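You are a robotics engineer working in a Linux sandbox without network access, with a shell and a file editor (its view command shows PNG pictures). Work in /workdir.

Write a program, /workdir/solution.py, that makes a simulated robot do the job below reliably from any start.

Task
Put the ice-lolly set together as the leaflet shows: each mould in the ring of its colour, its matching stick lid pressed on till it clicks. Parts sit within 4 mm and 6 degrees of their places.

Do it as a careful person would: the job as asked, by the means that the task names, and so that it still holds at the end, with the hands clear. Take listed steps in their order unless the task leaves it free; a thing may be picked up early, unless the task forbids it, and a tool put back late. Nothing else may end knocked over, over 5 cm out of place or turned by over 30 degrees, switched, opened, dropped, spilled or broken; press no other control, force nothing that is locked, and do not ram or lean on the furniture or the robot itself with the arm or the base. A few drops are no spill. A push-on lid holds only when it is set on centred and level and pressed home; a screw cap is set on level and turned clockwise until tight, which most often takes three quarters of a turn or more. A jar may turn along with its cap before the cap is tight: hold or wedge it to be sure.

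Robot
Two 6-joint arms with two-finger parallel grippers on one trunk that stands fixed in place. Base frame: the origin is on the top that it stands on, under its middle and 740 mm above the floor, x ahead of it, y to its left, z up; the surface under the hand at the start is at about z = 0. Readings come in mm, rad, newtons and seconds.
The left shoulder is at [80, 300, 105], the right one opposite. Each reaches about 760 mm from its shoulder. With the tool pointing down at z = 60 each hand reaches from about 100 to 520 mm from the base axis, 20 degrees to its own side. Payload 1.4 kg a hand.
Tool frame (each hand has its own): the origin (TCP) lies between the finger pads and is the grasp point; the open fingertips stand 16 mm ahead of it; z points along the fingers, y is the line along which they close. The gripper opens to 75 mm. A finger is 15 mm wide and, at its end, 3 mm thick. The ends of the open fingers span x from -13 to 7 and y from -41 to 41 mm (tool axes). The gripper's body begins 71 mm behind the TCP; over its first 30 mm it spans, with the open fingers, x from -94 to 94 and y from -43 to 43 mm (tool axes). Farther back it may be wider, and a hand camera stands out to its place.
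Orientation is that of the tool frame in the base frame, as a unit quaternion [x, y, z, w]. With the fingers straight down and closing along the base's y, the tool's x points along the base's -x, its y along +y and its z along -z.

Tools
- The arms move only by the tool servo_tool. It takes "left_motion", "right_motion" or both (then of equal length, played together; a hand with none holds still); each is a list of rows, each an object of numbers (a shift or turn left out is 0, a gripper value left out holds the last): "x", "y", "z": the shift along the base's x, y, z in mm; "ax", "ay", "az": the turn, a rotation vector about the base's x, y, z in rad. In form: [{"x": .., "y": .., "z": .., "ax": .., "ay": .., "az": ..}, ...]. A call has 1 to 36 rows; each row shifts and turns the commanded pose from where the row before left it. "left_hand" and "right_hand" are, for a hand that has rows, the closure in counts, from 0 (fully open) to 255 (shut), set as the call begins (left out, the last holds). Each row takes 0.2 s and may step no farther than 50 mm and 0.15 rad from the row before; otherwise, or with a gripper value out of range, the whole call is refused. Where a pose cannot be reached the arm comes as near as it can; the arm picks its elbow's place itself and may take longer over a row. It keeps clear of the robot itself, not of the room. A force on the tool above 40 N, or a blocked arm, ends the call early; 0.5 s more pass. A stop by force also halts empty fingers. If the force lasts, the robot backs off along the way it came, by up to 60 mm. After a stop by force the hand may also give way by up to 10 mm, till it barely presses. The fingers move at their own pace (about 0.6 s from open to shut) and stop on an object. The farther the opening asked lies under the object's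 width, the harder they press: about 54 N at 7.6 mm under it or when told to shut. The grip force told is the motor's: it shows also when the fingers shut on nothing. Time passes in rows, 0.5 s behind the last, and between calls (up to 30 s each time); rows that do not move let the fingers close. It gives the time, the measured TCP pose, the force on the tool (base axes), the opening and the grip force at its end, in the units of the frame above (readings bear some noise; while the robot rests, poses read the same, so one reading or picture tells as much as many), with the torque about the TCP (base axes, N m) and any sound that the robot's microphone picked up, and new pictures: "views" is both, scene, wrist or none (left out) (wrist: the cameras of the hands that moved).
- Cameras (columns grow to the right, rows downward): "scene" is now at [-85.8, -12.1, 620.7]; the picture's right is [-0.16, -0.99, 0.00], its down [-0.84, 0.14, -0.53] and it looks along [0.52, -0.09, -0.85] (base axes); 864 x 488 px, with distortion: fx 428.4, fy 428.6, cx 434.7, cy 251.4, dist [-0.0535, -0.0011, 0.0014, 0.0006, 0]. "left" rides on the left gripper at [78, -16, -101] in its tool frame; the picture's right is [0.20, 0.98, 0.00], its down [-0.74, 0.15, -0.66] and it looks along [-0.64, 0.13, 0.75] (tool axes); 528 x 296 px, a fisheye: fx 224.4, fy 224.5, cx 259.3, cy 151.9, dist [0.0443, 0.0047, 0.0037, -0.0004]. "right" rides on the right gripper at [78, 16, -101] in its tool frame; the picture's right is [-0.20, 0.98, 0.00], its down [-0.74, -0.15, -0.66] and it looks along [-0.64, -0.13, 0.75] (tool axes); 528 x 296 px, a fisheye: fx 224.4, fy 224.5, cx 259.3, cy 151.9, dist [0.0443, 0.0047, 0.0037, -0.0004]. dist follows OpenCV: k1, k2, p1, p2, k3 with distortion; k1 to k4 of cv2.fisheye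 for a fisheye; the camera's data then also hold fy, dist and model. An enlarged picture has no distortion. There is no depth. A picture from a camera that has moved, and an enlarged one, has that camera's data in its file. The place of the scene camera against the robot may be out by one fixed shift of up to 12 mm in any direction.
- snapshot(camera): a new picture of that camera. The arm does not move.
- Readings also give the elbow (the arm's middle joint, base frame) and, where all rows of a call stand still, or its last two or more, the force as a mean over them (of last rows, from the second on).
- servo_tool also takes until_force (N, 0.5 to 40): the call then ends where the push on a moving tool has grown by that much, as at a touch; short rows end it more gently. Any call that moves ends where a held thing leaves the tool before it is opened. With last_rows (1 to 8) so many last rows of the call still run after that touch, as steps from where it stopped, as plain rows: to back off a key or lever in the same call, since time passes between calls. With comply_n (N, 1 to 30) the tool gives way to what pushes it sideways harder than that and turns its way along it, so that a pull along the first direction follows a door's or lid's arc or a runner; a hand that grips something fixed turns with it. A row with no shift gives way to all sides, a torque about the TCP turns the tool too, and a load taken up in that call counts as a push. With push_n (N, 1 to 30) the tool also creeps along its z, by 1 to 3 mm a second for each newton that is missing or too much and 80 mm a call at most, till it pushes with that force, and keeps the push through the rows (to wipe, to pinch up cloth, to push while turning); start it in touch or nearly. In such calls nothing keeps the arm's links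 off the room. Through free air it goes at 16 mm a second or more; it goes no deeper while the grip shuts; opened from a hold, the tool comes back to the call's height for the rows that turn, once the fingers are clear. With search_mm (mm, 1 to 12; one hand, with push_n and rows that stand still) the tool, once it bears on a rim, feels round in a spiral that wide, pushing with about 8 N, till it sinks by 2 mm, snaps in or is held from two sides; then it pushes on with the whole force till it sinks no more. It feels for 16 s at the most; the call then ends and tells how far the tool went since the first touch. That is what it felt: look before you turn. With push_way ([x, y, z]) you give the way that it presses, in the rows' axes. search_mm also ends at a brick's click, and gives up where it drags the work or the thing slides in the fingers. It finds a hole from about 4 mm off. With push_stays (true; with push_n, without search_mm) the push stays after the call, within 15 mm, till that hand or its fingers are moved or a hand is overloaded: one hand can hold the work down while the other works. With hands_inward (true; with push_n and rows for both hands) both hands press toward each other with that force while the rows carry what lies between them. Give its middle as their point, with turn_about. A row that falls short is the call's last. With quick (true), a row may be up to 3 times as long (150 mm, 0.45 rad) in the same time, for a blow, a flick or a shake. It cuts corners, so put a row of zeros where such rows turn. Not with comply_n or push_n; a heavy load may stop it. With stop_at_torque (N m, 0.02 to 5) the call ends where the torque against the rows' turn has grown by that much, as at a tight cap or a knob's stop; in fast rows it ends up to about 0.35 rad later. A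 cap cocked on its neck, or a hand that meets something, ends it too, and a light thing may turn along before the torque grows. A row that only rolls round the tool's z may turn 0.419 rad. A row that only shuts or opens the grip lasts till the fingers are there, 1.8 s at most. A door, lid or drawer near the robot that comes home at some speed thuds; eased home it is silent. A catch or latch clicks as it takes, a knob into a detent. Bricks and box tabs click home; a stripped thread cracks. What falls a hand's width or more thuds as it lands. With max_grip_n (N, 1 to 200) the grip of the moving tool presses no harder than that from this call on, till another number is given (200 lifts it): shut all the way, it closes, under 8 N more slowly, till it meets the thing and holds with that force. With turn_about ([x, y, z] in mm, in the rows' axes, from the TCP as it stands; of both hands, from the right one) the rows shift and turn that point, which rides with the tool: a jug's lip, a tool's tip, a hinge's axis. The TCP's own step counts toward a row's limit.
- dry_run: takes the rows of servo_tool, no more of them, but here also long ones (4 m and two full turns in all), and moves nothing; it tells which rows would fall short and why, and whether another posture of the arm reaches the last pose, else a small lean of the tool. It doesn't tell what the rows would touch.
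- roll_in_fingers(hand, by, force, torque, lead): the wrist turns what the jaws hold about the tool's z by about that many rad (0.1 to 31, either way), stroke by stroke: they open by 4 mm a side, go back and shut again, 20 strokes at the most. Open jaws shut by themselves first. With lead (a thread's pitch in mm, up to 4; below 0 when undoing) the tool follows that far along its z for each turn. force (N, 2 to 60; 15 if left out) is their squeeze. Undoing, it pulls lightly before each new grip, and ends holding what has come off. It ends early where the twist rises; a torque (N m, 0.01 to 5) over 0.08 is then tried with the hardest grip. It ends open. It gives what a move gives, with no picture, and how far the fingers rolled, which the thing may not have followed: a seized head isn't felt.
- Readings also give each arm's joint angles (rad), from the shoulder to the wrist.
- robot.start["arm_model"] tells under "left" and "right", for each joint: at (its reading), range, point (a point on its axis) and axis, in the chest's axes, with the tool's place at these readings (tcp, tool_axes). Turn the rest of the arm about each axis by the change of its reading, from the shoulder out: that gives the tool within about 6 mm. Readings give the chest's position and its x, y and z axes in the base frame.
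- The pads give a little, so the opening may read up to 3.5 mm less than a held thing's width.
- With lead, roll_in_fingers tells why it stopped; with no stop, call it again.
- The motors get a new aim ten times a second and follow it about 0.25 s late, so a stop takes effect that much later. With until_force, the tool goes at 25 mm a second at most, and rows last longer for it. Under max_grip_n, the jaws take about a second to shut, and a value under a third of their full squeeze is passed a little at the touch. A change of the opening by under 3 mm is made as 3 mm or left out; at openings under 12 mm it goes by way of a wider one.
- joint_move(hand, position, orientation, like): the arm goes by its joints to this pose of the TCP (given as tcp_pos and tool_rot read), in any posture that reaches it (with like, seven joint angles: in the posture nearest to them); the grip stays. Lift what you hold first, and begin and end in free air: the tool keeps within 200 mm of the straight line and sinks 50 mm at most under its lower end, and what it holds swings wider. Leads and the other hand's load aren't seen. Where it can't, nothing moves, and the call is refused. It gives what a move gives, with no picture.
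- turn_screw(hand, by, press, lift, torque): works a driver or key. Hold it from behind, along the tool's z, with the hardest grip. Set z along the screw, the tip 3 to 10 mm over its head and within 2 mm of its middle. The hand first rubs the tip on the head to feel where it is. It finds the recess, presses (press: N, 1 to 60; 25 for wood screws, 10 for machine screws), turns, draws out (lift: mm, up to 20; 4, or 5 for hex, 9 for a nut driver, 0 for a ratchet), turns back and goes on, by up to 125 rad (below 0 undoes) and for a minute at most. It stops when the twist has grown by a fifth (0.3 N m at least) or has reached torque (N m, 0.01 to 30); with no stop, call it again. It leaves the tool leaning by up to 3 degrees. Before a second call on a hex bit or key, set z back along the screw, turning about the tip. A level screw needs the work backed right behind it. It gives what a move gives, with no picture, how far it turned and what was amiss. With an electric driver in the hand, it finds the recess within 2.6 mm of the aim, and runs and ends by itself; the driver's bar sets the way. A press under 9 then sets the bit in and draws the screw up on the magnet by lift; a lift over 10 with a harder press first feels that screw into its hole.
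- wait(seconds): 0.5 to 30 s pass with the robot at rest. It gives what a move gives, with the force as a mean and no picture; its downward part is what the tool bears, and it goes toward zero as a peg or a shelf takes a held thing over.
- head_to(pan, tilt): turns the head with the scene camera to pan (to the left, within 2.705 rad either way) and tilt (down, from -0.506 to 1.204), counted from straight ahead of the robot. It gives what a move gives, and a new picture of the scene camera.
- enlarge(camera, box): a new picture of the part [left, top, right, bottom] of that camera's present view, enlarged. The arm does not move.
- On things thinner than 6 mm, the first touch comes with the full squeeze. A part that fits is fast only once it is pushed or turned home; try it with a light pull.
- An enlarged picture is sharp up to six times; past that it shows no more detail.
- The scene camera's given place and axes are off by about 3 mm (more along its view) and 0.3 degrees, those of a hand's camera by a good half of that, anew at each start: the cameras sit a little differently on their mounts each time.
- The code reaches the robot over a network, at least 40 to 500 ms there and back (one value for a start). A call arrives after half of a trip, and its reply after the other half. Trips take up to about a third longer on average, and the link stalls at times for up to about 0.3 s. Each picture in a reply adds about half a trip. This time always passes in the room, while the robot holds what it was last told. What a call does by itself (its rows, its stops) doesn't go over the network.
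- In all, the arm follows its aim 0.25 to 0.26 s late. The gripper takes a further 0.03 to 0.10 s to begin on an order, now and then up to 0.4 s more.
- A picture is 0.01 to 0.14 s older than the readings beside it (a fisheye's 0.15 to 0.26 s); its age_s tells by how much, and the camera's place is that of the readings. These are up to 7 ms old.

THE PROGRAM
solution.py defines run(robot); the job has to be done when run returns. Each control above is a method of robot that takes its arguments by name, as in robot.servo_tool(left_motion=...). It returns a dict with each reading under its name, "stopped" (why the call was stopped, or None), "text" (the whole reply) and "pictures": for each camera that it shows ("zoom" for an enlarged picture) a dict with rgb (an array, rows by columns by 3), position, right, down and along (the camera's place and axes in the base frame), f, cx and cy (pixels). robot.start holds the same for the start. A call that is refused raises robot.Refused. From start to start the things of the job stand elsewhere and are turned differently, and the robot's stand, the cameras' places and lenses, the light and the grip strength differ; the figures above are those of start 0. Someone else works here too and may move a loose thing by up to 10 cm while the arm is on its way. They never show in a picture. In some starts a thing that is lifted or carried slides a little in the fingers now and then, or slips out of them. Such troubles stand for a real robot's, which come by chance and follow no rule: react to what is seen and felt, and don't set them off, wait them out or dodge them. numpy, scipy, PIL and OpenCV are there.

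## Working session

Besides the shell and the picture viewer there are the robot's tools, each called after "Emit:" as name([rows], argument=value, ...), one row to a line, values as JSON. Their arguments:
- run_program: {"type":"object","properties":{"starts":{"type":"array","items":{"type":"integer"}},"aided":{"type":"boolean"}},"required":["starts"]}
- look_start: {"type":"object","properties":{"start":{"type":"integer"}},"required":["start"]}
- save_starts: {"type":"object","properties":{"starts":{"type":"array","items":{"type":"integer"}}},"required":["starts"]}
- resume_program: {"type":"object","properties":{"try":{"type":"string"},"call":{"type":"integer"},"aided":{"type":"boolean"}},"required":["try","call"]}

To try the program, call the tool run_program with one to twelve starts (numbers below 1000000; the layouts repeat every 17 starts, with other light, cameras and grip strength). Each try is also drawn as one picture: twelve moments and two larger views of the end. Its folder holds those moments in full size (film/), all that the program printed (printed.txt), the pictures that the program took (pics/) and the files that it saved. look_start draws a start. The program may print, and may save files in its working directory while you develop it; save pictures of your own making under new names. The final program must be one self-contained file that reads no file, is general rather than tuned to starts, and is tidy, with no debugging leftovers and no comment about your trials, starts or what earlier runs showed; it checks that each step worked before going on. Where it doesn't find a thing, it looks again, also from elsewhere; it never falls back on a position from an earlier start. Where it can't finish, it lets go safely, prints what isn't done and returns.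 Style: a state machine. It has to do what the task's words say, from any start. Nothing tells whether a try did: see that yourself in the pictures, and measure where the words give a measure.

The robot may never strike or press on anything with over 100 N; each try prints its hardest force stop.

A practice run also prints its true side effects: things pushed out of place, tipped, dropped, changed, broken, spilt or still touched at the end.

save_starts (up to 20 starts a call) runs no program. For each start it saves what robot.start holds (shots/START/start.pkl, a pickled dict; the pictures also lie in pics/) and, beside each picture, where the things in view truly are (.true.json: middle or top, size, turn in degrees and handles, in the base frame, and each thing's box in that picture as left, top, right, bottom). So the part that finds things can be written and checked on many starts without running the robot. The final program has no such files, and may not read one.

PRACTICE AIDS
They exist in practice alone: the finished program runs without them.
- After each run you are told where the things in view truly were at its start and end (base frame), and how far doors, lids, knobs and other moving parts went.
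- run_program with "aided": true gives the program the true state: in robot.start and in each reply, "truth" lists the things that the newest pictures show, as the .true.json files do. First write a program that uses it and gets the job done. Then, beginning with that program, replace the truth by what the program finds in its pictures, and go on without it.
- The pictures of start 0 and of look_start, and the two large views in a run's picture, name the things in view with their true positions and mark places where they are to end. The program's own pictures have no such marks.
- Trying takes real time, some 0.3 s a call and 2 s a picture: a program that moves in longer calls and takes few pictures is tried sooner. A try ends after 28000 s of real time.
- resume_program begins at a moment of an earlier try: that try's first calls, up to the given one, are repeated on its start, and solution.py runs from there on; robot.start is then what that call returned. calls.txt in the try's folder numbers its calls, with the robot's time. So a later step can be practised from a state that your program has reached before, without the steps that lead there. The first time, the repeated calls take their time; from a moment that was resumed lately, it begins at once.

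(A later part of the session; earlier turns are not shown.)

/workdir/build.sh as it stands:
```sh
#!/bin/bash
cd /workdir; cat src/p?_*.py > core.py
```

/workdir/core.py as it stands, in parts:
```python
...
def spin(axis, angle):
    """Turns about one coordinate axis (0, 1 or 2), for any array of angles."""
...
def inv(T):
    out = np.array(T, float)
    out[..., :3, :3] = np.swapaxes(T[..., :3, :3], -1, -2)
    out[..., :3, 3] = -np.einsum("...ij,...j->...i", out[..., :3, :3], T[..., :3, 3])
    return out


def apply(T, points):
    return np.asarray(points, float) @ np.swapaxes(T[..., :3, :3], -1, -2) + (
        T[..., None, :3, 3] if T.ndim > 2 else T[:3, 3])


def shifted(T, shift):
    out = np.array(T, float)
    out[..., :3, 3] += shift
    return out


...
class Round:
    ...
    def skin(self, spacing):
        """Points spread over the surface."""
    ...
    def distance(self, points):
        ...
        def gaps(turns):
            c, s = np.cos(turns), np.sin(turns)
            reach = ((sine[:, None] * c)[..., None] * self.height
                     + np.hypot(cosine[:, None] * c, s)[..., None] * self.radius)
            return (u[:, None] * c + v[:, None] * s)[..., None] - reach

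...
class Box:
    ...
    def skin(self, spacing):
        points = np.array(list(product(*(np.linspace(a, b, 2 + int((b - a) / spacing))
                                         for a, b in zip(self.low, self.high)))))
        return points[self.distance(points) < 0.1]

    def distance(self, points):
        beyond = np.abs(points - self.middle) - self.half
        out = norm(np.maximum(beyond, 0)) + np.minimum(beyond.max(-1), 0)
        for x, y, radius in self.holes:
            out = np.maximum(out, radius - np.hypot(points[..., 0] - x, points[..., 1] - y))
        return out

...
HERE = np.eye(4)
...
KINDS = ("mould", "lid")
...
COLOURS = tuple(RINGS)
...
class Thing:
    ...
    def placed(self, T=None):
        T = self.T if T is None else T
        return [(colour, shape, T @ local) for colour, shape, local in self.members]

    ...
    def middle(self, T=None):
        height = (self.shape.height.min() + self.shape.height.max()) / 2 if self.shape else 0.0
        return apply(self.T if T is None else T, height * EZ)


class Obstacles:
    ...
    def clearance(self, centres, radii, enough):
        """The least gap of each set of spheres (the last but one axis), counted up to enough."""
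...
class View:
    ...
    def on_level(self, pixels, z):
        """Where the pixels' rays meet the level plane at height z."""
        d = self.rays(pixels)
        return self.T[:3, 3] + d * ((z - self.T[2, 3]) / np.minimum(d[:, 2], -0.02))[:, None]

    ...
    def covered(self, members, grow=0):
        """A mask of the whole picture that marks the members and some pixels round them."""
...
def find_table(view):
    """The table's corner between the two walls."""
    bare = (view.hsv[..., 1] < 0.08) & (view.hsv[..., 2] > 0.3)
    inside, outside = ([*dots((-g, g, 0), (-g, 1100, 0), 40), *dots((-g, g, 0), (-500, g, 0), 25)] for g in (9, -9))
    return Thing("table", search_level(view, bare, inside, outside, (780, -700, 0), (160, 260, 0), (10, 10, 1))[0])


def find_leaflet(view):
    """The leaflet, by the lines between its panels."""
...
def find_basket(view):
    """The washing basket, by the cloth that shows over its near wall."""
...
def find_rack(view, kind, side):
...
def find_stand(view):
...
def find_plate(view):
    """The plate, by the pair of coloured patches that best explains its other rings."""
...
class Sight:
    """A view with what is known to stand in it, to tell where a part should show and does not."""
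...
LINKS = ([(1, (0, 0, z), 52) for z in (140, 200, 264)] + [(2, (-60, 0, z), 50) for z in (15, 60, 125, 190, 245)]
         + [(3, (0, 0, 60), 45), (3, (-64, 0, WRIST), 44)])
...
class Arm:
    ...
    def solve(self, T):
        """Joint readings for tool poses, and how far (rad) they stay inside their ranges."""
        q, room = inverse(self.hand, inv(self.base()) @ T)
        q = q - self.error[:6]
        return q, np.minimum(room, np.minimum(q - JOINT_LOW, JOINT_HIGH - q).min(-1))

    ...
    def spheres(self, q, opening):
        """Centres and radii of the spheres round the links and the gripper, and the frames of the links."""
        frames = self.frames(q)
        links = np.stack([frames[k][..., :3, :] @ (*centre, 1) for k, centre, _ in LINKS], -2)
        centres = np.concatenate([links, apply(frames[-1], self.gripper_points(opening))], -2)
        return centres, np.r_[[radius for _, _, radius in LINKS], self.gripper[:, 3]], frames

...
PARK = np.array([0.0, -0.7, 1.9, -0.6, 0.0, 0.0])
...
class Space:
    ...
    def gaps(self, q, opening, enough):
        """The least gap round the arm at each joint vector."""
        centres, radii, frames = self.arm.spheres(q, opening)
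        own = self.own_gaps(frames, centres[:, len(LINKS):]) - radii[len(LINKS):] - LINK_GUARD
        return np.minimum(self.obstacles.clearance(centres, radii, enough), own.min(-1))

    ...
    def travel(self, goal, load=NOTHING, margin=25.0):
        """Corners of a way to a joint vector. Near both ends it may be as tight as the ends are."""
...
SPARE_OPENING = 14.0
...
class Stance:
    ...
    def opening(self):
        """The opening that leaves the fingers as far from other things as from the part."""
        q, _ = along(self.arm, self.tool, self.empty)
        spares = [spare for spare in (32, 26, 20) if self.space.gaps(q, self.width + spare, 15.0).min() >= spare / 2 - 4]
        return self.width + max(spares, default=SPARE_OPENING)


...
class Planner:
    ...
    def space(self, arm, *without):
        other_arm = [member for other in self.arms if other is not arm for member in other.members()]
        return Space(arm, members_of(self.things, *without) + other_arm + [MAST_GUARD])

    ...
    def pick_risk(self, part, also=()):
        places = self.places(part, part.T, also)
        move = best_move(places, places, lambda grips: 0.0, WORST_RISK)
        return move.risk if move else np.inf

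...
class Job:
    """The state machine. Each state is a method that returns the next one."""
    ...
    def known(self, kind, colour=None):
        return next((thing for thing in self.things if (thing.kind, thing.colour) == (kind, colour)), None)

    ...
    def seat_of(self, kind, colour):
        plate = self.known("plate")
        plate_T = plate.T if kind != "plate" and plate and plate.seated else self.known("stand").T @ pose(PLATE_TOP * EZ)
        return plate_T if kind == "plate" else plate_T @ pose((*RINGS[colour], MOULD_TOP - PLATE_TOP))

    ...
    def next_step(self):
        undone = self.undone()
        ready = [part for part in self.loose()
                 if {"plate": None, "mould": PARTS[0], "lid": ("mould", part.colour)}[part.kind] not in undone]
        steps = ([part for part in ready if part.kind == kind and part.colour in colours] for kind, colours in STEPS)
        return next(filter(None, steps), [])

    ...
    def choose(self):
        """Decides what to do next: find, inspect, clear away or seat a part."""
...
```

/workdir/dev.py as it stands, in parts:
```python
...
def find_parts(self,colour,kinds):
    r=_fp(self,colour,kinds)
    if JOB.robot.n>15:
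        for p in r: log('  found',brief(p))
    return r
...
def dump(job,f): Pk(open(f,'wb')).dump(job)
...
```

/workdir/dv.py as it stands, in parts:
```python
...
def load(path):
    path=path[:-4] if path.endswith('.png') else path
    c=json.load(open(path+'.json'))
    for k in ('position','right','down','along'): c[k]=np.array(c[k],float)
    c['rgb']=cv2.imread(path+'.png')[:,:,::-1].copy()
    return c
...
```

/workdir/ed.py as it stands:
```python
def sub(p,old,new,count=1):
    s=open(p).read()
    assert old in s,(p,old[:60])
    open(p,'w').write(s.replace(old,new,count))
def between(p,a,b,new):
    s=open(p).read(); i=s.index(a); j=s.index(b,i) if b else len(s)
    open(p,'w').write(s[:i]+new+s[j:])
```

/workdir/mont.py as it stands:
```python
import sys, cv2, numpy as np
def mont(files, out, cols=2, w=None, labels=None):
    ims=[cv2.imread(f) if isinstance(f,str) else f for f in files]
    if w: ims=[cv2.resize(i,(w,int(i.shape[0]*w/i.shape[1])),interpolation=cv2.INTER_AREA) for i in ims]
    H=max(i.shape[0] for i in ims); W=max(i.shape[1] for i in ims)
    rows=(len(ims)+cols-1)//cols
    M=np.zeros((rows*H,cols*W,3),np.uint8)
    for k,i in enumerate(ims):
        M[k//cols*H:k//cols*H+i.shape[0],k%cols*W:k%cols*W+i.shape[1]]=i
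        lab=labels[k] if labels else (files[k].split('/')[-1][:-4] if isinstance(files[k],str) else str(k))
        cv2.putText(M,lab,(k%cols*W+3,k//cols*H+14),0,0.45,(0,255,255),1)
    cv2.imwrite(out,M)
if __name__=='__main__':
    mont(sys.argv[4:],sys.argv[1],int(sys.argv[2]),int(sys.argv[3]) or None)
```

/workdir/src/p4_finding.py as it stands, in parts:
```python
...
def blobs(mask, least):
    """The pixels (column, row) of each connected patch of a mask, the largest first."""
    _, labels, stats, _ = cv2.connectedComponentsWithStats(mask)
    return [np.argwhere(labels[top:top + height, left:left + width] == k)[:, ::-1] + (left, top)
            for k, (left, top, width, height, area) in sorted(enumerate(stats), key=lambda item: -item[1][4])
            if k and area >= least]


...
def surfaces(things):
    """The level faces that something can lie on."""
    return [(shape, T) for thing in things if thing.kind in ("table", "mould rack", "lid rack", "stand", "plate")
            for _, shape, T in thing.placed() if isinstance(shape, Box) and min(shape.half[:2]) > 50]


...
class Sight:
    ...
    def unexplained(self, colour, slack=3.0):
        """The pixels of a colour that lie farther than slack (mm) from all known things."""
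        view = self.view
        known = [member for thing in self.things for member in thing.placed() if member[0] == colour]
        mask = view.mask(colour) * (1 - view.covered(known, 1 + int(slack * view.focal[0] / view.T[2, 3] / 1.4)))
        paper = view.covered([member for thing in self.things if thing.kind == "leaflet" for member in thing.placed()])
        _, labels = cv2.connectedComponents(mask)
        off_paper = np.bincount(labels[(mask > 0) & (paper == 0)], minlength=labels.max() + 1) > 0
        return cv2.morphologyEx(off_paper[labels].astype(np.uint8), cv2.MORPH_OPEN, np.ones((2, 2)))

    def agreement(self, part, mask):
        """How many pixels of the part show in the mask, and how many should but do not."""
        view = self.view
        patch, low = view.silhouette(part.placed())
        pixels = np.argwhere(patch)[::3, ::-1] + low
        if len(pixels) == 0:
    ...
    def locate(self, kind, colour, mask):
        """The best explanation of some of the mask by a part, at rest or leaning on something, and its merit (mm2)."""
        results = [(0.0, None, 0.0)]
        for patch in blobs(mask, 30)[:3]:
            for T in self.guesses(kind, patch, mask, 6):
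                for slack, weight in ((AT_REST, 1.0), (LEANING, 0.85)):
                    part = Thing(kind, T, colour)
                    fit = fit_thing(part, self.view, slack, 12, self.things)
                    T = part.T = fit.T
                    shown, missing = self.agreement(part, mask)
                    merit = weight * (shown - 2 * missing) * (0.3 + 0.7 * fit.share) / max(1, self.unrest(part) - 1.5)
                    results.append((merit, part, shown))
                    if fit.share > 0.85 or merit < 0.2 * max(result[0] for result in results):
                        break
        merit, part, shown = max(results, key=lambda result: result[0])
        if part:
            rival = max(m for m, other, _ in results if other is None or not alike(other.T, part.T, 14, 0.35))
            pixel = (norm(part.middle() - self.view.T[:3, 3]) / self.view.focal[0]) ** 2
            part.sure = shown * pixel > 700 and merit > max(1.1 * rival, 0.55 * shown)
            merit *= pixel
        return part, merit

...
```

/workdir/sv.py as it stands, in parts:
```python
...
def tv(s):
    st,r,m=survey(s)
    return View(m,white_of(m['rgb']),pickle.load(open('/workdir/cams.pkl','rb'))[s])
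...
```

View /workdir/v/a.png

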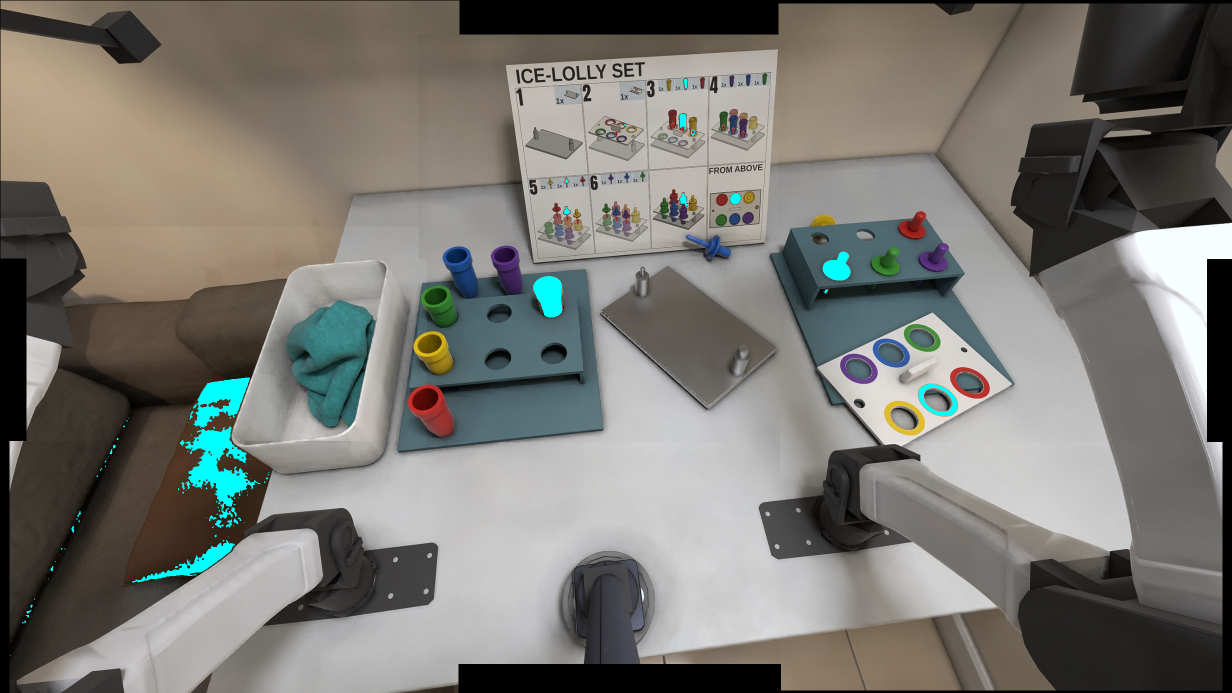

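```bash
cd /workdir; python3 - <<'E'
from ed import *
p='src/p4_finding.py'
sub(p,'''        """The pixels of a colour that lie farther than slack (mm) from all known things."""''','''        """The patches of a colour over the table that lie farther than slack (mm) from all known things."""''')
sub(p,'''        paper = view.covered([member for thing in self.things if thing.kind == "leaflet" for member in thing.placed()])
        _, labels = cv2.connectedComponents(mask)
        off_paper = np.bincount(labels[(mask > 0) & (paper == 0)], minlength=labels.max() + 1) > 0
        return cv2.morphologyEx(off_paper[labels].astype(np.uint8), cv2.MORPH_OPEN, np.ones((2, 2)))
''','''        paper = view.covered([member for thing in self.things if thing.kind == "leaflet" for member in thing.placed()])
        _, labels = cv2.connectedComponents(mask)
        rows, columns = np.nonzero(mask * (1 - paper))
        wanted = np.zeros(labels.max() + 1, np.uint8)
        if len(rows):
            top, T = surfaces(thing for thing in self.things if thing.kind == "table")[0]
            over_table = top.distance(apply(inv(T), view.on_level(np.c_[columns, rows], -15))) < -12
            wanted[labels[rows[over_table], columns[over_table]]] = 1
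        return cv2.morphologyEx(wanted[labels], cv2.MORPH_OPEN, np.ones((2, 2)))
''')
sub(p,"blobs(mask, 30)[:3]","blobs(mask, 30)[:4]")
E
./build.sh; python3 t_begin.py 029_start4; grep -A16 -e '--- ' v/truth.txt | grep -e '---' -e 'stick lid' -e 'left mould' | awk '/---/{printf "\n%s:",$2} /stick lid/{ if ($NF!=0 || $6!="56]") printf " %s%s%s%s t%s;",substr($1,1,1),$4,$5,$6,$8} /left mould/{printf " B%s%s yaw%s",$4,$5,$7}'
```

```text
[206. 187. 172.]
yellow [4739, 796, 33] [('yellow mould', array([331.1, 205.3,  50.4]), np.True_), ('yellow lid', array([ 578.5, -461.1,   17.8]), np.False_)]
orange [3651, 2188, 38] [('orange mould', array([416.1,  45. ,  50.5]), np.True_), ('orange lid', array([ 423. , -405.6,   56. ]), np.True_)]
red [5964, 1984] [('red mould', array([244.6, 202. ,  50.5]), np.True_), ('red lid', array([ 498.4, -566.1,   56. ]), np.True_)]
purple [4057, 2220] [('purple mould', array([488.6, 108.1,  50.6]), np.True_), ('purple lid', array([ 422.9, -565.9,   55.9]), np.True_)]
blue [4574, 1567] [('blue mould', array([495.7, 181.1,  50.5]), np.True_), ('blue lid', array([ 546. , -233.2,   24.1]), np.True_)]
green [4215, 2306, 89] [('green mould', array([416.1, 205.4,  50.4]), np.True_), ('green lid', array([ 422.9, -485.7,   55.9]), np.True_)]

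0: b[526,-132,24] t112; y[555,-363,24] t113; r[441,-552,24] t112; B[375,225, yaw-90.0
1: b[524,-21,24] t112; y[560,-406,24] t112; o[550,-159,24] t112; g[423,-470,30] t90; p[553,-535,24] t112; B[375,225, yaw-90.0
2: b[554,-152,17] t71; r[552,-438,24] t112; o[488,-110,24] t113; p[467,-536,24] t113; B[375,225, yaw-90.0
3: b[445,-156,24] t112; y[573,-418,24] t112; B[325,275, yaw-90.0
4: b[545,-233,24] t113; y[580,-459,17] t71;
5: r[545,-653,24] t112; o[514,-221,17] t71; p[414,-651,24] t112;
6: b[555,-106,24] t112; r[414,-521,24] t112; o[517,31,24] t113; p[404,-487,24] t112; B[375,325, yaw-90.0
7: b[463,-30,24] t112; y[476,-446,24] t112; r[318,-420,32] t126; p[606,-534,24] t112; B[375,325, yaw-90.0
8: b[543,-129,24] t112; r[376,-439,24] t113; o[450,-129,24] t112; g[494,-485,24] t112; B[375,325, yaw-90.0
9: y[517,-624,23] t99; o[352,-418,32] t112; p[324,-690,24] t112;
10: r[491,-595,24] t112; o[413,-217,24] t112; p[507,-635,24] t112; B[378,209, yaw-91.0
11: b[458,-150,24] t112; y[499,-639,24] t112; o[321,-273,32] t112; B[325,225, yaw-90.0
12: b[437,-198,24] t112; y[255,-610,24] t112; r[704,-522,24] t112; o[490,-110,24] t113; g[384,-629,24] t112; B[375,225, yaw-90.0
13: b[498,-104,24] t112; y[418,-324,32] t112; o[374,-185,32] t126; g[357,-392,32] t112; B[375,325, yaw-90.0
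14: b[450,40,24] t112; y[476,-578,24] t112; r[369,-540,24] t112; o[444,-160,24] t112; B[325,275, yaw-90.0
15: b[492,-16,24] t112; r[565,-367,24] t112; B[375,325, yaw-90.0
16: r[559,-394,24] t112; o[373,-159,32] t112; g[390,-373,32] t112; p[474,-445,24] t113; B[375,307, yaw-95.0
```

```bash
cd /workdir; cat > tw.py <<'E'
"""Offline worlds."""
import sys,pickle,time
sys.path.insert(0,'/workdir')
import core
from core import *
import dv
np.set_printoptions(precision=1,suppress=True,linewidth=170)
cv2.setNumThreads(1)
class R: Refused=KeyError
def world(s):
    r=R(); r.start=pickle.load(open(f'/workdir/shots/{s}/start.pkl','rb'))
    C,th=pickle.load(open(f'/workdir/v/world{s}.pkl','rb'))
    job=Job(r)
    for t in th:
        n=Thing(t.kind,t.T,t.colour); job.things.append(n)
    for a in job.arms: a.q=a.target=PARK
    job.planner.eye=C[:3,3]
    return job
E
python3 - <<'E'
from tw import *
for s,c in ((0,'yellow'),(2,'red'),(1,'yellow'),(3,'yellow'),(15,'red'),(16,'red'),(4,'yellow'),(12,'red')):
    job=world(s); p=job.known('lid',c); rack=job.known('lid rack')
    if not p: print(s,'none'); continue
    L=inv(rack.T)@p.T
    print(s,c,'origin',p.T[:3,3],'axis',p.T[:3,2].round(2),'in rack frame',L[:3,3],'yaw',np.degrees(np.arctan2(L[1,2],L[0,2])).round(),'risk',job.planner.pick_risk(p))
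    arm=job.arms[1]; sp=job.planner.space(arm,p); G=job.planner.grips[arm,'lid']
    tools=p.T@spin(2,np.arange(72)*np.pi/36)@G.poses[:,None]
    q,room=arm.solve(tools.reshape(-1,4,4)); idx=np.flatnonzero(room>0.0)
    g=sp.gaps(q[idx],G.widths[idx//72]+SPARE_OPENING,15.)
    for w in (16,8,43):
        sel=np.flatnonzero(G.widths[idx//72]==w)
        for k in sel[np.argsort(-np.minimum(g[sel],room[idx[sel]]*60))[:2]]:
            i=idx[k]; cen,rr,_=arm.spheres(q[i:i+1],np.array([w+SPARE_OPENING])); each=sp.obstacles.clearance(cen[0][:,None],rr[:,None],15.)
            print('   w',w,'lean',np.degrees(G.lean[i//72]).round(),'at',G.poses[i//72][:3,3],'z',tools.reshape(-1,4,4)[i][:3,2].round(2),'room %.2f gap %.1f'%(room[i],g[k]),'worst',(arm.gripper[each.argmin()-len(LINKS)] if each.argmin()>=len(LINKS) else each.argmin()))
E
```

```text
0 yellow origin [ 566.1 -376.7   20.9] axis [ 0.9 -0.3 -0.4] in rack frame [187.6   1.   20.9] yaw -24.0 risk inf
   w 16 lean 128.0 at [-7.1  0.  22.5] z [ 0.4  0.3 -0.9] room 0.10 gap -6.1 worst [ 5.5 -1.5 14.5  1.5 -1. ]
   w 16 lean 128.0 at [-7.1  0.  22.5] z [ 0.3  0.3 -0.9] room 0.04 gap -7.6 worst [-12.3   8.  -31.    8.    1. ]
   w 8 lean 128.0 at [ -7.1   0.  -33.5] z [ 0.1 -0.3 -0.9] room 0.10 gap -2.4 worst [-79.5  14.5 -64.   14.5   1. ]
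   w 8 lean 128.0 at [ -4.   0. -31.] z [ 0.2 -0.2 -1. ] room 0.12 gap -3.0 worst [  1.5  -5.5 -20.    5.5  -1. ]
   w 43 lean 142.0 at [-5.5  0.  -7.1] z [ 0.4 -0.2 -0.9] room 0.37 gap -3.9 worst [-10.8   2.2   7.    2.2   1. ]
   w 43 lean 142.0 at [-5.5  0.  -7.1] z [ 0.4 -0.2 -0.9] room 0.36 gap -4.2 worst [  86.   18. -113.   24.    0.]
2 red origin [ 563.4 -449.3   20.3] axis [-0.3  0.9  0.3] in rack frame [186.2 -63.7  20.3] yaw 112.0 risk inf
   w 16 lean -52.0 at [ 7.1  0.  33.5] z [ 0.1 -0.3 -0.9] room 0.10 gap -4.3 worst [ -1.  -8. -31.   8.  -1.]
   w 16 lean -45.0 at [ 6.4  0.  34.4] z [ 0.1 -0.4 -0.9] room 0.13 gap -4.4 worst [ -1.  -8. -31.   8.  -1.]
   w 8 lean -52.0 at [  7.1   0.  -22.5] z [ 0.2 -0.3 -0.9] room 0.04 gap 1.8 worst [ 5.5 -1.5 14.5  1.5 -1. ]
   w 8 lean -52.0 at [  7.1   0.  -22.5] z [ 0.2 -0.2 -0.9] room 0.16 gap -0.7 worst [ -4.5 -11.5 -45.   11.5  -1. ]
   w 43 lean -45.0 at [3.5 0.  3.5] z [ 0.1 -0.4 -0.9] room 0.06 gap -6.1 worst [-12.3  -8.  -31.    8.   -1. ]
   w 43 lean -52.0 at [4. 0. 3.] z [ 0.1 -0.3 -0.9] room 0.01 gap -7.6 worst [-12.3  -8.  -31.    8.   -1. ]
1 yellow origin [ 565.3 -417.4   21. ] axis [ 0.9 -0.2 -0.4] in rack frame [191.8 -22.1  21. ] yaw -11.0 risk 2.1881781652777352
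   w 16 lean 128.0 at [-7.1  0.  22.5] z [ 0.2 -0.6 -0.8] room 0.04 gap -9.4 worst 9
   w 16 lean 128.0 at [-7.1  0.  22.5] z [ 0.5  0.6 -0.7] room 0.04 gap -9.4 worst [  30.     6.3 -122.    15.     0. ]
   w 8 lean 120.0 at [ -7.8   0.  -32.5] z [ 0.1 -0.5 -0.9] room 0.06 gap 3.3 worst [ -4.5  11.5 -45.   11.5   1. ]
   w 8 lean 120.0 at [  0.   0. -28.] z [ 0.1 -0.5 -0.9] room 0.07 gap 2.9 worst [ -4.5  11.5 -45.   11.5   1. ]
   w 43 lean 135.0 at [-6.4  0.  -6.4] z [ 0.4 -0.1 -0.9] room 0.26 gap 10.0 worst [ 5.5  1.5 14.5  1.5  1. ]
   w 43 lean 135.0 at [-6.4  0.  -6.4] z [ 0.3 -0.2 -0.9] room 0.27 gap 7.7 worst [ 5.5  1.5 14.5  1.5  1. ]
3 yellow origin [ 561.1 -405.6   21. ] axis [-0.8  0.4 -0.4] in rack frame [284.  -68.2  21. ] yaw 166.0 risk 0.7055141183693249
   w 16 lean -75.0 at [ 8.7  0.  24.3] z [ 0.3 -0.7 -0.7] room 0.44 gap -3.4 worst [ 5.5  1.5 14.5  1.5  1. ]
   w 16 lean -75.0 at [ 8.7  0.  24.3] z [ 0.3 -0.7 -0.6] room 0.41 gap -4.3 worst [ 5.5  1.5 14.5  1.5  1. ]
   w 8 lean -82.0 at [  8.9   0.  -26.8] z [ 0.5 -0.1 -0.9] room 0.33 gap 15.0 worst 0
   w 8 lean -82.0 at [  8.9   0.  -26.8] z [ 0.5 -0.2 -0.9] room 0.31 gap 15.0 worst 0
   w 43 lean -90.0 at [9. 0. 0.] z [ 0.3 -0.1 -0.9] room 0.29 gap 12.3 worst [ 5.5 -1.5 14.5  1.5 -1. ]
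   w 43 lean -90.0 at [9. 0. 0.] z [ 0.3 -0.2 -0.9] room 0.26 gap 9.9 worst [ 5.5  1.5 14.5  1.5  1. ]
15 red origin [ 554.8 -363.5   21.1] axis [ 0.9  0.3 -0.4] in rack frame [ 190.1 -118.6   21.1] yaw 15.0 risk 2.212287075518791
   w 16 lean 128.0 at [-7.1  0.  22.5] z [ 0.2  0.1 -1. ] room 0.03 gap 2.1 worst [ 5.5  1.5 14.5  1.5  1. ]
   w 16 lean 120.0 at [-7.8  0.  17.5] z [ 0.2 -0.2 -1. ] room 0.07 gap 1.3 worst [ 5.5  1.5 14.5  1.5  1. ]
   w 8 lean 158.0 at [  0.   0. -28.] z [ 0.7  0.6 -0.4] room 0.48 gap 5.7 worst [ 4.2 -2.8  0.   2.8 -1. ]
   w 8 lean 158.0 at [ -1.9   0.  -32.6] z [ 0.7  0.6 -0.4] room 0.48 gap 5.6 worst [  3.   4. -10.   4.   1.]
   w 43 lean 128.0 at [-7.1  0.  -5.5] z [ 0.2  0.1 -1. ] room 0.17 gap 9.6 worst [ -4.5  11.5 -45.   11.5   1. ]
   w 43 lean 128.0 at [-4.  0. -3.] z [ 0.2  0.1 -1. ] room 0.18 gap 8.9 worst [ -4.5  11.5 -45.   11.5   1. ]
16 red origin [ 557.3 -405.    21.1] axis [ 0.7 -0.6 -0.4] in rack frame [ 189.8 -112.4   21.1] yaw -38.0 risk 2.6221747646731344
   w 16 lean 128.0 at [-7.1  0.  22.5] z [ 0.2 -0.1 -1. ] room 0.03 gap 0.8 worst [ 5.5 -1.5 14.5  1.5 -1. ]
   w 16 lean 120.0 at [-7.8  0.  17.5] z [ 0.3  0.1 -0.9] room 0.06 gap 0.2 worst [ 5.5 -1.5 14.5  1.5 -1. ]
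   w 8 lean 135.0 at [ -6.4   0.  -34.4] z [ 0.1 -0.6 -0.8] room 0.11 gap 2.4 worst [  1.5  -5.5 -20.    5.5  -1. ]
   w 8 lean 135.0 at [ -3.5   0.  -31.5] z [ 0.1 -0.5 -0.8] room 0.15 gap 1.4 worst [  1.5  -5.5 -20.    5.5  -1. ]
   w 43 lean 128.0 at [-7.1  0.  -5.5] z [ 0.2 -0.1 -1. ] room 0.17 gap 9.6 worst [ -1.  -8. -31.   8.  -1.]
   w 43 lean 128.0 at [-7.1  0.  -5.5] z [ 0.3 -0.1 -0.9] room 0.23 gap 8.1 worst [ 5.5 -1.5 14.5  1.5 -1. ]
4 yellow origin [ 574.4 -458.1   21.1] axis [ 0.7 -0.6 -0.4] in rack frame [195.6  32.   21.1] yaw -43.0 risk 1.9697350689844197
   w 16 lean 128.0 at [-7.1  0.  22.5] z [ 0.4  0.  -0.9] room 0.01 gap -2.7 worst [ 5.5 -1.5 14.5  1.5 -1. ]
   w 16 lean 128.0 at [-7.1  0.  22.5] z [ 0.4  0.1 -0.9] room 0.11 gap -3.6 worst [ 5.5 -1.5 14.5  1.5 -1. ]
   w 8 lean 142.0 at [ -5.5   0.  -35.1] z [ 0.2 -0.6 -0.8] room 0.16 gap 5.1 worst 9
   w 8 lean 142.0 at [ -5.5   0.  -35.1] z [ 0.2 -0.6 -0.8] room 0.19 gap 4.9 worst [ -1.  -8. -31.   8.  -1.]
   w 43 lean 135.0 at [-6.4  0.  -6.4] z [ 0.2 -0.3 -0.9] room 0.06 gap 2.7 worst [ -4.5 -11.5 -45.   11.5  -1. ]
   w 43 lean 142.0 at [-5.5  0.  -7.1] z [ 0.3 -0.4 -0.9] room 0.22 gap 1.0 worst [  86.   18. -113.   24.    0.]
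12 red origin [ 695.1 -527.9   21. ] axis [-0.9 -0.2 -0.4] in rack frame [ 321.6 -138.1   21. ] yaw -169.0 risk inf
   w 16 lean -67.0 at [ 8.3  0.  31.4] z [ 0.7 -0.  -0.7] room 0.10 gap -4.3 worst [  86.   18. -113.   24.    0.]
   w 16 lean -67.0 at [ 4.6  0.  29.9] z [ 0.7 -0.  -0.7] room 0.09 gap -4.3 worst [ 5.5  1.5 14.5  1.5  1. ]
   w 8 lean -67.0 at [  8.3   0.  -24.6] z [ 0.7 -0.5 -0.5] room 0.09 gap 5.4 worst [  86.   18. -113.   24.    0.]
   w 8 lean -60.0 at [  7.8   0.  -23.5] z [ 0.8 -0.1 -0.6] room 0.08 gap 4.7 worst [  86.   18. -113.   24.    0.]
   w 43 lean -60.0 at [7.8 0.  4.5] z [ 0.8  0.1 -0.6] room 0.03 gap 0.3 worst [  86.   18. -113.   24.    0.]
   w 43 lean -67.0 at [4.6 0.  1.9] z [ 0.7 -0.2 -0.7] room 0.05 gap -0.0 worst [ 5.5  1.5 14.5  1.5  1. ]
```

```bash
cd /workdir; grep -n "PLAN yellow lid" runs/029_start1/log.txt | cut -c1-170; n=$(grep -n "PLAN yellow lid.*w43" runs/029_start1/log.txt | head -1 | cut -d: -f1); sed -n "$n,+28p" runs/029_start1/log.txt | cut -c1-190
```

```text
344:  PLAN yellow lid [ 562.1 -406.9   24.1] t113 right w43.0 lean 135 at [-3.5  0.  -3.5] to [ 157.9 -547.8   21. ] t112 ways [[-10, 2, 54]] [[0, 0, 3], [14, -21, 3], [1
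365:  PLAN yellow lid [ 566.1 -403.1   26.2] t117 right w8.0 lean 135 at [ -3.4   0.9 -31.5] to [ 141.6 -392.1   21. ] t112 ways [[0, 0, 55]] [[0, 0, 3], [15, 20, 3], [15
383:  PLAN yellow lid [ 568.3 -404.    23.2] t109 right w8.0 lean 128 at [ -6.9   1.8 -33.5] to [ 163.1 -188.4   21. ] t112 ways [[0, 0, 55]] [[0, 0, 3], [16, 19, 3], [16
400:  PLAN yellow lid [ 568.7 -404.3   22.9] t108 right w43.0 lean 128 at [-4.  0. -3.] to [ 193.7 -217.3   21. ] t112 ways [[-18, 2, 52]] [[0, 0, 3], [7, 55, 3], [7, 55,
420:  PLAN yellow lid [ 568.1 -405.    23.1] t108 right w8.0 lean 120 at [ -3.8   2.2 -30.5] to [ 156.5 -403.9   21. ] t112 ways [[-14, 34, 65]] [[0, 0, 3], [10, 23, 3], 
439:  PLAN yellow lid [ 571.  -407.1   21.1] t112 right w43.0 lean 135 at [-3.5  0.  -3.5] to [ 175. -491.   21.] t112 ways [[-21, 2, 51]] [[0, 0, 8], [-15, 1, 45]] [[0, 
458:  PLAN yellow lid [ 567.9 -406.5   24. ] t112 right w43.0 lean 135 at [-3.5  0.  -3.5] to [ 320.3 -392.2   29. ] t112 ways [[-22, 2, 51]] [[0, 0, 3], [16, -19, 3], [1
479:  PLAN yellow lid [ 567.6 -407.8   23.7] t112 right w8.0 lean 127 at [ -6.9   1.8 -33.5] to [ 310.3 -379.9   29. ] t112 ways [[0, 0, 55]] [[0, 0, 3], [16, 19, 3], [16
517:  PLAN yellow lid [ 310.3 -388.1   31.8] t116 right w16.0 lean 83 at [-8.9  0.  17.2] to SEAT t0 ways [[7, 29, 46]] [[0, 0, 30]] [[0, 0, 66]] [[-27, -47, 7]] cpu 0.1
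  PLAN yellow lid [ 562.1 -406.9   24.1] t113 right w43.0 lean 135 at [-3.5  0.  -3.5] to [ 157.9 -547.8   21. ] t112 ways [[-10, 2, 54]] [[0, 0, 3], [14, -21, 3], [14, -21, 18]] [[0, 0, 30]
> reach yellow lid call 307
   #308 t555.0 r set_fingers 4 {'right_hand': 41} off [ 1.8 -1.   1.5] 1.1d F [-2.8, 1.5, -0.5] gap 62.6
   #309 t559.0 r sweep 16  off [2.8 2.  2.8] 0.5d F [-2.9, 0.1, -1.3] gap 62.6
  fit82 learn right doubt 7 miss inf marks +2 q [-0.2  0.8  0.8  1.1 -0.  -0. ] err [ 0.1  0.   0.  -1.1 -0.1  0.5] [-2.  -1.1 -1.9]
  fit83 reach yellow lid at [ 568.9 -406.3   21.3] t116.6 moved [-0.4  2.   0.4] 5.9d n=163 share=0.60 | vs truth [2.  1.7 0.9] t112
> grasp yellow lid call 311
   #312 t564.2 r grasp 17 {'until_force': 12} off [-1.   1.7 -0.9] 1.2d F [2.8, -1.0, 0.9] gap 62.6
   #313 t565.3 r settle 2  off [-0.5  0.9 -1.2] 0.7d F [3.6, -0.9, 0.8] gap 62.6
   #314 t566.5 r settle 2  off [ 0.4  0.1 -0.5] 0.3d F [2.5, -0.8, 0.1] gap 62.6
  MOVED yellow stick lid [560.0, -406.0, 24.0] -> [565.0, -406.0, 29.0] t 111 call 315
   #315 t568.2 r set_fingers 4 {'right_hand': 255} off [ 3.9 -1.7  4.4] 1.0d F [-2.0, 0.4, -1.4] gap 37.0
!! grasp Trouble('the fingers closed to 37.0 mm on the yellow lid')
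PRINT grasp: the fingers closed to 37.0 mm on the yellow lid
> recover yellow lid call 315
   #316 t570.0 r set_fingers 4 {'right_hand': 41} off [-0.4 -0.8 -0.8] 0.1d F [2.7, -0.7, 0.5] gap 63.0
   #317 t573.3 r recover 13  off [ 2.4 -1.2  3.4] 0.6d F [0.9, 0.0, -0.3] gap 63.0
> survey  call 317
   #318 t579.9 r sweep 29  off [ 1.9  1.5 -0.4] 0.8d F [0.9, -0.1, 0.0] gap 63.0
  fit84 judge yellow lid at [ 573.2 -404.    22.6] t116.9 moved [4.3 2.3 1.2] 8.4d n=32 share=0.58 | vs truth [-0.9  0.9  2.2] t112
> choose  call 327
  PLAN yellow lid [ 566.1 -403.1   26.2] t117 right w8.0 lean 135 at [ -3.4   0.9 -31.5] to [ 141.6 -392.1   21. ] t112 ways [[0, 0, 55]] [[0, 0, 3], [15, 20, 3], [15, 20, 18]] [[0, 0, 30]] 
> reach yellow lid call 327
   #328 t590.6 r set_fingers 4 {'right_hand': 180} off [ 1.9  1.  -1.3] 1.0d F [0.5, -0.3, 0.4] gap 21.9
   #329 t597.2 r sweep 29  off [3.  3.2 1.4] 0.6d F [-1.1, 0.1, -0.4] gap 21.9
  fit85 learn right doubt 7 miss inf marks +2 q [-0.1  0.8  0.7  1.2  0.2 -0.2] err [ 0.1 -0.   0.2 -1.2 -0.1  0.5] [-1.9 -1.1 -1.7]
   #drift [-1.3 -0.  -1. ]
  fit86 reach yellow lid at [ 575.3 -406.6   21.8] t105.1 moved [ 2.1 -2.6 -0.8] 11.9d n=169 share=0.57 | vs truth [ 0.6 -1.8 -0.1] t112
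> grasp yellow lid call 331
```

```bash
cd /workdir; sed -n "373,516p" runs/029_start1/log.txt | grep -e MOVED -e '^!!' -e 'fit.*reach' -e '255' -e 'grasp [0-9]' -e 'measure_hold' | cut -c1-175; ls runs/029_start1/pics | grep -E "^(311|331|34[0-9])_"; python3 mont.py v/m.png 4 400 runs/029_start1/fit083.jpg runs/029_start1/fit086.jpg runs/029_start1/fit089.jpg runs/029_start1/fit092.jpg
```

```text
   #332 t602.6 r grasp 19 {'until_force': 12} off [ 4.7  0.1 12.2] 0.9d F [-2.0, -0.2, 0.2] gap 21.9 ** stopped in row 18 (right hand): the force on the tool changed by as muc
!! grasp Trouble('the hand met something on its way to the yellow lid')
  fit89 reach yellow lid at [ 575.5 -405.7   21.2] t104.9 moved [-0.3 -0.6  0.5] 5.4d n=160 share=0.57 | vs truth [ 0.8 -1.1 -0.8] t112
   #349 t635.2 r grasp 16 {'until_force': 12} off [ 1.1 -0.5  5.5] 0.5d F [-2.1, -0.3, 2.7] gap 21.6 ** stopped in row 16 (right hand): the force on the tool changed by as muc
!! grasp Trouble('the hand met something on its way to the yellow lid')
  fit92 reach yellow lid at [ 575.5 -405.4   21.3] t103.6 moved [-0.7 -0.1  0.9] 5.5d n=169 share=0.59 | vs truth [ 0.7 -0.7 -0.8] t112
   #366 t668.7 r grasp 16 {'until_force': 12} off [-1.3  0.1 -2.2] 0.5d F [1.7, 0.0, -0.3] gap 62.6
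   #369 t672.8 r set_fingers 4 {'right_hand': 255} off [-1.1  0.1 -1.2] 0.1d F [3.3, -1.0, -0.1] gap 37.0
!! grasp Trouble('the fingers closed to 37.0 mm on the yellow lid')
  fit95 reach yellow lid at [ 578.9 -406.7   18.6] t111.6 moved [ 3.3 -0.7 -2. ] 4.2d n=175 share=0.62 | vs truth [ 4.6 -0.5 -2.4] t112
!! grasp Trouble('the right arm cannot reach that far')
!! recover Trouble('the right arm cannot reach that far')
  fit98 reach yellow lid at [ 574.5 -406.5   21.1] t109.7 moved [-3.9  1.4  3. ] 3.0d n=174 share=0.60 | vs truth [-0.  -0.9 -0.2] t112
   #401 t735.5 r grasp 16 {'until_force': 12} off [ 0.5 -0.4  0.1] 0.0d F [-2.6, 0.6, -0.8] gap 57.5
   #402 t737.2 r set_fingers 4 {'right_hand': 255} off [ 1.1 -0.6  0. ] 0.1d F [0.9, -0.4, -0.2] gap 37.0
!! grasp Trouble('the fingers closed to 37.0 mm on the yellow lid')
  fit101 reach yellow lid at [ 575.2 -407.5   21.2] t109.6 moved [-0.1 -0.2  0.2] 2.6d n=166 share=0.59 | vs truth [ 0.7 -0.9 -0.1] t112
   #419 t780.4 r grasp 15 {'until_force': 12} off [-2.3 -0.  -4.8] 0.8d F [2.1, -0.4, -0.2] gap 63.0
   #423 t785.6 r set_fingers 4 {'right_hand': 255} off [-0.3  0.9  0.4] 0.1d F [3.0, -1.1, 0.0] gap 37.0
!! grasp Trouble('the fingers closed to 37.0 mm on the yellow lid')
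  fit104 reach yellow lid at [ 574.5 -409.6   21.1] t106.5 moved [-0.5 -1.1  0.4] 5.4d n=173 share=0.60 | vs truth [-0.1 -1.  -0.6] t112
   #440 t827.1 r grasp 16 {'until_force': 12} off [ 1.7 -0.4  3.5] 0.5d F [0.3, -0.3, 7.5] gap 21.9
   #444 t832.3 r set_fingers 4 {'right_hand': 255} off [1.7 0.1 1.3] 0.6d F [-2.3, 1.7, 9.0] gap 6.2
   #445 t835.3 r grasp 11  off [-3.8 -2.1 -5.7] 1.5d F [0.2, 0.3, 0.8] gap 6.2
  fit105 measure_hold[0] yellow lid at [ 584.4 -393.8   29.6] t111.0 moved [-2.1 -1.4 -3. ] 3.5d n=32 share=0.19 REJECTED | vs truth [ 0.9  1.5 -0.5] t114
!! grasp Trouble('the yellow lid cannot be made out in the hand')
  fit106 measure_hold[0] yellow lid at [ 306.8 -383.3   53.1] t118.6 moved [-0.8 -2.  -2.8] 5.5d n=75 share=0.40 | vs truth [ 2.3 -0.1 -0.1] t120
331_zoom.json
331_zoom.png
340_zoom.json
340_zoom.png
343_right.json
343_right.png
344_zoom.json
344_zoom.png
```

View /workdir/v/m.png

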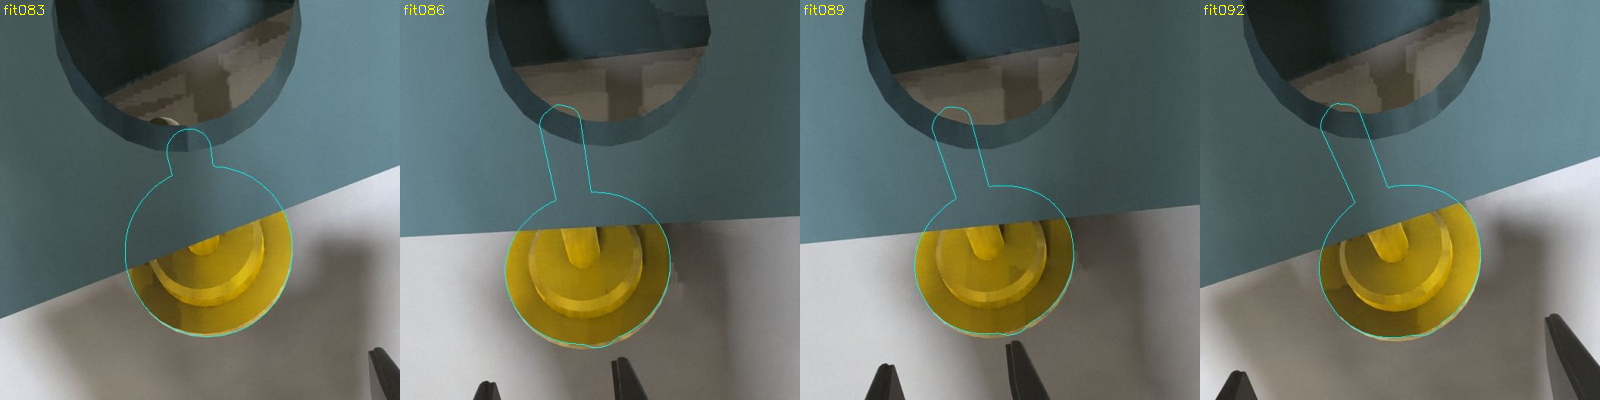

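```bash
cd /workdir; cat > t_plan.py <<'E'
from tw import *
from multiprocessing import Pool
def play(job):
    out=''; skip=set()
    for n in range(45):
        t0=time.time()
        try: st=job.choose()
        except Trouble as e:
            p=job.next_step()[0]; out+=f' [{p.name} NONE {p.middle().round()} t{np.degrees(np.arccos(p.T[2,2])):.0f}]'
            p.T=job.seat_of(p.kind,p.colour); p.seated=p.sure=True
            continue
        if st.__name__=='finish': break
        if st.__name__=='search': job.searches=99; out+=' [search]'; continue
        if st.__name__=='inspect': job.part.sure=True; continue
        p,take,put=job.part,job.take,job.put; a=take.arm
        if st.__name__=='reach':
            G=inv(p.T)@take.tool; lean=np.degrees(np.arctan2(np.hypot(G[0,2],G[1,2]),-G[2,2]))*np.sign(-G[2,0])
            tr=''
            try:
                a.opening=take.opening(); a.target=PARK
                job.planner.space(a).travel(a.solve(shifted(take.tool,take.empty[-1]))[0])
                a.opening=take.width; a.target=a.solve(shifted(take.tool,take.loaded[-1]))[0]
                job.planner.space(a,p).travel(a.solve(shifted(put.tool,put.loaded[-1]))[0],apply(inv(G),p.skin()))
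            except Trouble: tr=' NOWAY'
            a.target=PARK; r=LAST[0].risk
            if r>2 or not job.to_seat or tr: out+=f' [{(p.colour or " ")[0]}{p.kind[0]} {a.hand[0]} a{lean:.0f} w{take.width:.0f} r{r:.1f}{"" if job.to_seat else " via"}{tr}{" %.0fs"%(time.time()-t0) if time.time()-t0>8 else ""}]'
            p.T=put.part_T; p.seated=job.to_seat; p.cleared=False
        else:
            out+=f' [{(p.colour or " ")[0]}{p.kind[0]} {st.__name__} {job.shove.end[:3,3].round()} r{job.shove.risk:.1f} {time.time()-t0:.0f}s]'; p.T=job.shove.end
    return out
LAST=[None]; _adopt=Job.adopt
def adopt(self,part,plan):
    LAST[0]=_adopt(self,part,plan); return LAST[0]
Job.adopt=adopt
def one(s):
    t=time.time(); return f'{s}:'+play(world(s))+f' {time.time()-t:.0f}s'
if __name__=='__main__':
    ss=[int(a) for a in sys.argv[1:]] or range(17)
    with Pool(2) as Q:
        for o in Q.imap(one,ss): print(o,flush=True)
E
cat > t_world.py <<'E'
"""Worlds from the survey mosaics, with the camera set true."""
from sv import *
from multiprocessing import Pool
cv2.setNumThreads(1)
def one(s):
    v=tv(s)
    things=[t for t in (Thing('robot',HERE),find_table(v),find_leaflet(v),find_basket(v),find_rack(v,'mould rack',1),find_rack(v,'lid rack',-1),find_stand(v),find_plate(v)) if t]
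    S=Sight(v,things); parts=[]
    for c in COLOURS: parts+=S.find_parts(c,KINDS)
    pickle.dump((v.T,things[1:]+parts),open(f'v/world{s}.pkl','wb'))
    return s,len(things),len(parts),[p.name for p in parts if not p.sure]
if __name__=='__main__':
    with Pool(2) as P:
        for o in P.imap(one,range(17)): print(o,end='; ')
E
python3 t_world.py; echo; time python3 t_plan.py
```

```text
(0, 8, 12, ['yellow lid']); (1, 8, 12, ['yellow lid', 'purple lid', 'green lid']); (2, 8, 12, ['red lid', 'purple lid']); (3, 8, 12, []); (4, 8, 12, ['yellow lid']); (5, 8, 12, ['orange lid']); (6, 8, 12, []); (7, 8, 12, ['yellow lid']); (8, 8, 12, []); (9, 8, 12, ['yellow lid', 'purple lid']); (10, 8, 12, ['orange lid']); (11, 8, 12, []); (12, 8, 12, ['blue lid']); (13, 8, 12, ['yellow lid']); (14, 8, 12, []); (15, 8, 12, []); (16, 8, 12, ['red lid', 'purple lid']); 
0: [ym l a105 w42 r0.4 via] [rl r a-67 w8 r1.6 via] [gl r a-30 w16 r0.4 via] [yellow lid NONE [ 555. -365.   24.] t112] [bl r a90 w8 r2.0 via] 7s
1: [yl r a135 w43 r2.1 via] [ol r a-82 w8 r1.9 via] [pl r a-142 w8 r0.8 via] [bl l a98 w16 r1.8 via] [gl r a-15 w16 r2.2] 15s
2: [ol r a-90 w8 r0.7 via] [rl r a135 w43 r2.1 via] 7s
3: [yl r a-83 w8 r1.9 via] [bl l a-67 w8 r1.9 via] 6s
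4: [yl r a135 w43 r2.3 via] [bl r a98 w16 r0.9 via] 7s
5: [om r a-60 w36 r0.7 via] [rl r a90 w8 r2.2 via] [pl r a120 w16 r1.1 via] 7s
6: [ol l a105 w8 r2.4 via] [rl r a-90 w8 r0.7 via] [pl r a-75 w16 r1.2 via] [bl r a98 w16 r1.7 via] 8s
7: [yl r a-37 w16 r2.1] [rl r a-75 w8 r1.7 via] [pl r a-67 w8 r1.7 via] [bl r a113 w16 r1.0 via] 5s
8: [bm l a135 w42 r1.2 via] [bm l a75 w42 r0.5 via] [ol r a120 w16 r0.9 via] [rl r a112 w43 r1.9 via] [bl r a-90 w8 r2.4 via] [gl r a128 w16 r2.1 via] 17s
9: [ol r a90 w8 r2.0 via] [plate NONE [ 226. -482.   14.] t0] [yl r a-105 w8 r0.7 via] [pl r a-67 w8 r1.6 via] 15s
10: [bm l a120 w42 r1.1 via] [ol r a-135 w8 r1.0 via] [rl r a-75 w16 r1.2 via] [pl r a-90 w43 r2.6 via] 15s
11: [om r a-90 w42 r1.1 via] [yl r a-60 w8 r1.9 via] [ol r a135 w8 r0.7 via] [bl r a-83 w8 r2.0 via] 9s
12: [bl r a-82 w8 r2.1 via] [yl r a98 w16 r0.9 via] [ol r a-83 w8 r2.0 via] [red lid NONE [ 705. -522.   24.] t112] [gl r a-82 w8 r2.1 via] 11s
13: [bm r a-30 w42 r0.3 via] [ol r a-82 w8 r2.0 via] [pl r a-30 w16 r0.4 via] [gl r a105 w16 r1.9 via] [yellow lid NONE [ 418. -325.   32.] t113] [bl r a-75 w16 r1.2 via] 16s
14: [yl r a98 w16 r1.8 via] [ol r a-83 w8 r2.0 via] [rl r a113 w16 r0.9 via] 8s
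15: [om l a60 w42 r0.8 via] [rl r a142 w8 r2.2 via] [bl r a-105 w8 r0.8 via] 9s
16: [ol l a-67 w43 r1.9 via] [rl r a135 w43 r2.2 via] [pl r a120 w16 r1.0 via] [gl l a135 w8 r1.8 via] 17s
real	1m34.934s
user	2m51.742s
sys	0m4.727s
```

```bash
cd /workdir; python3 - <<'E'
import cv2
for s in (9,12,13,16):
    im=cv2.imread(f'v/mos{s}.png'); cv2.imwrite(f'v/c{s}.png',im[230:1150,1150:2400])
E
python3 mont.py v/m.png 2 900 v/c9.png v/c12.png v/c13.png v/c16.png
```

```text
(no output)
```

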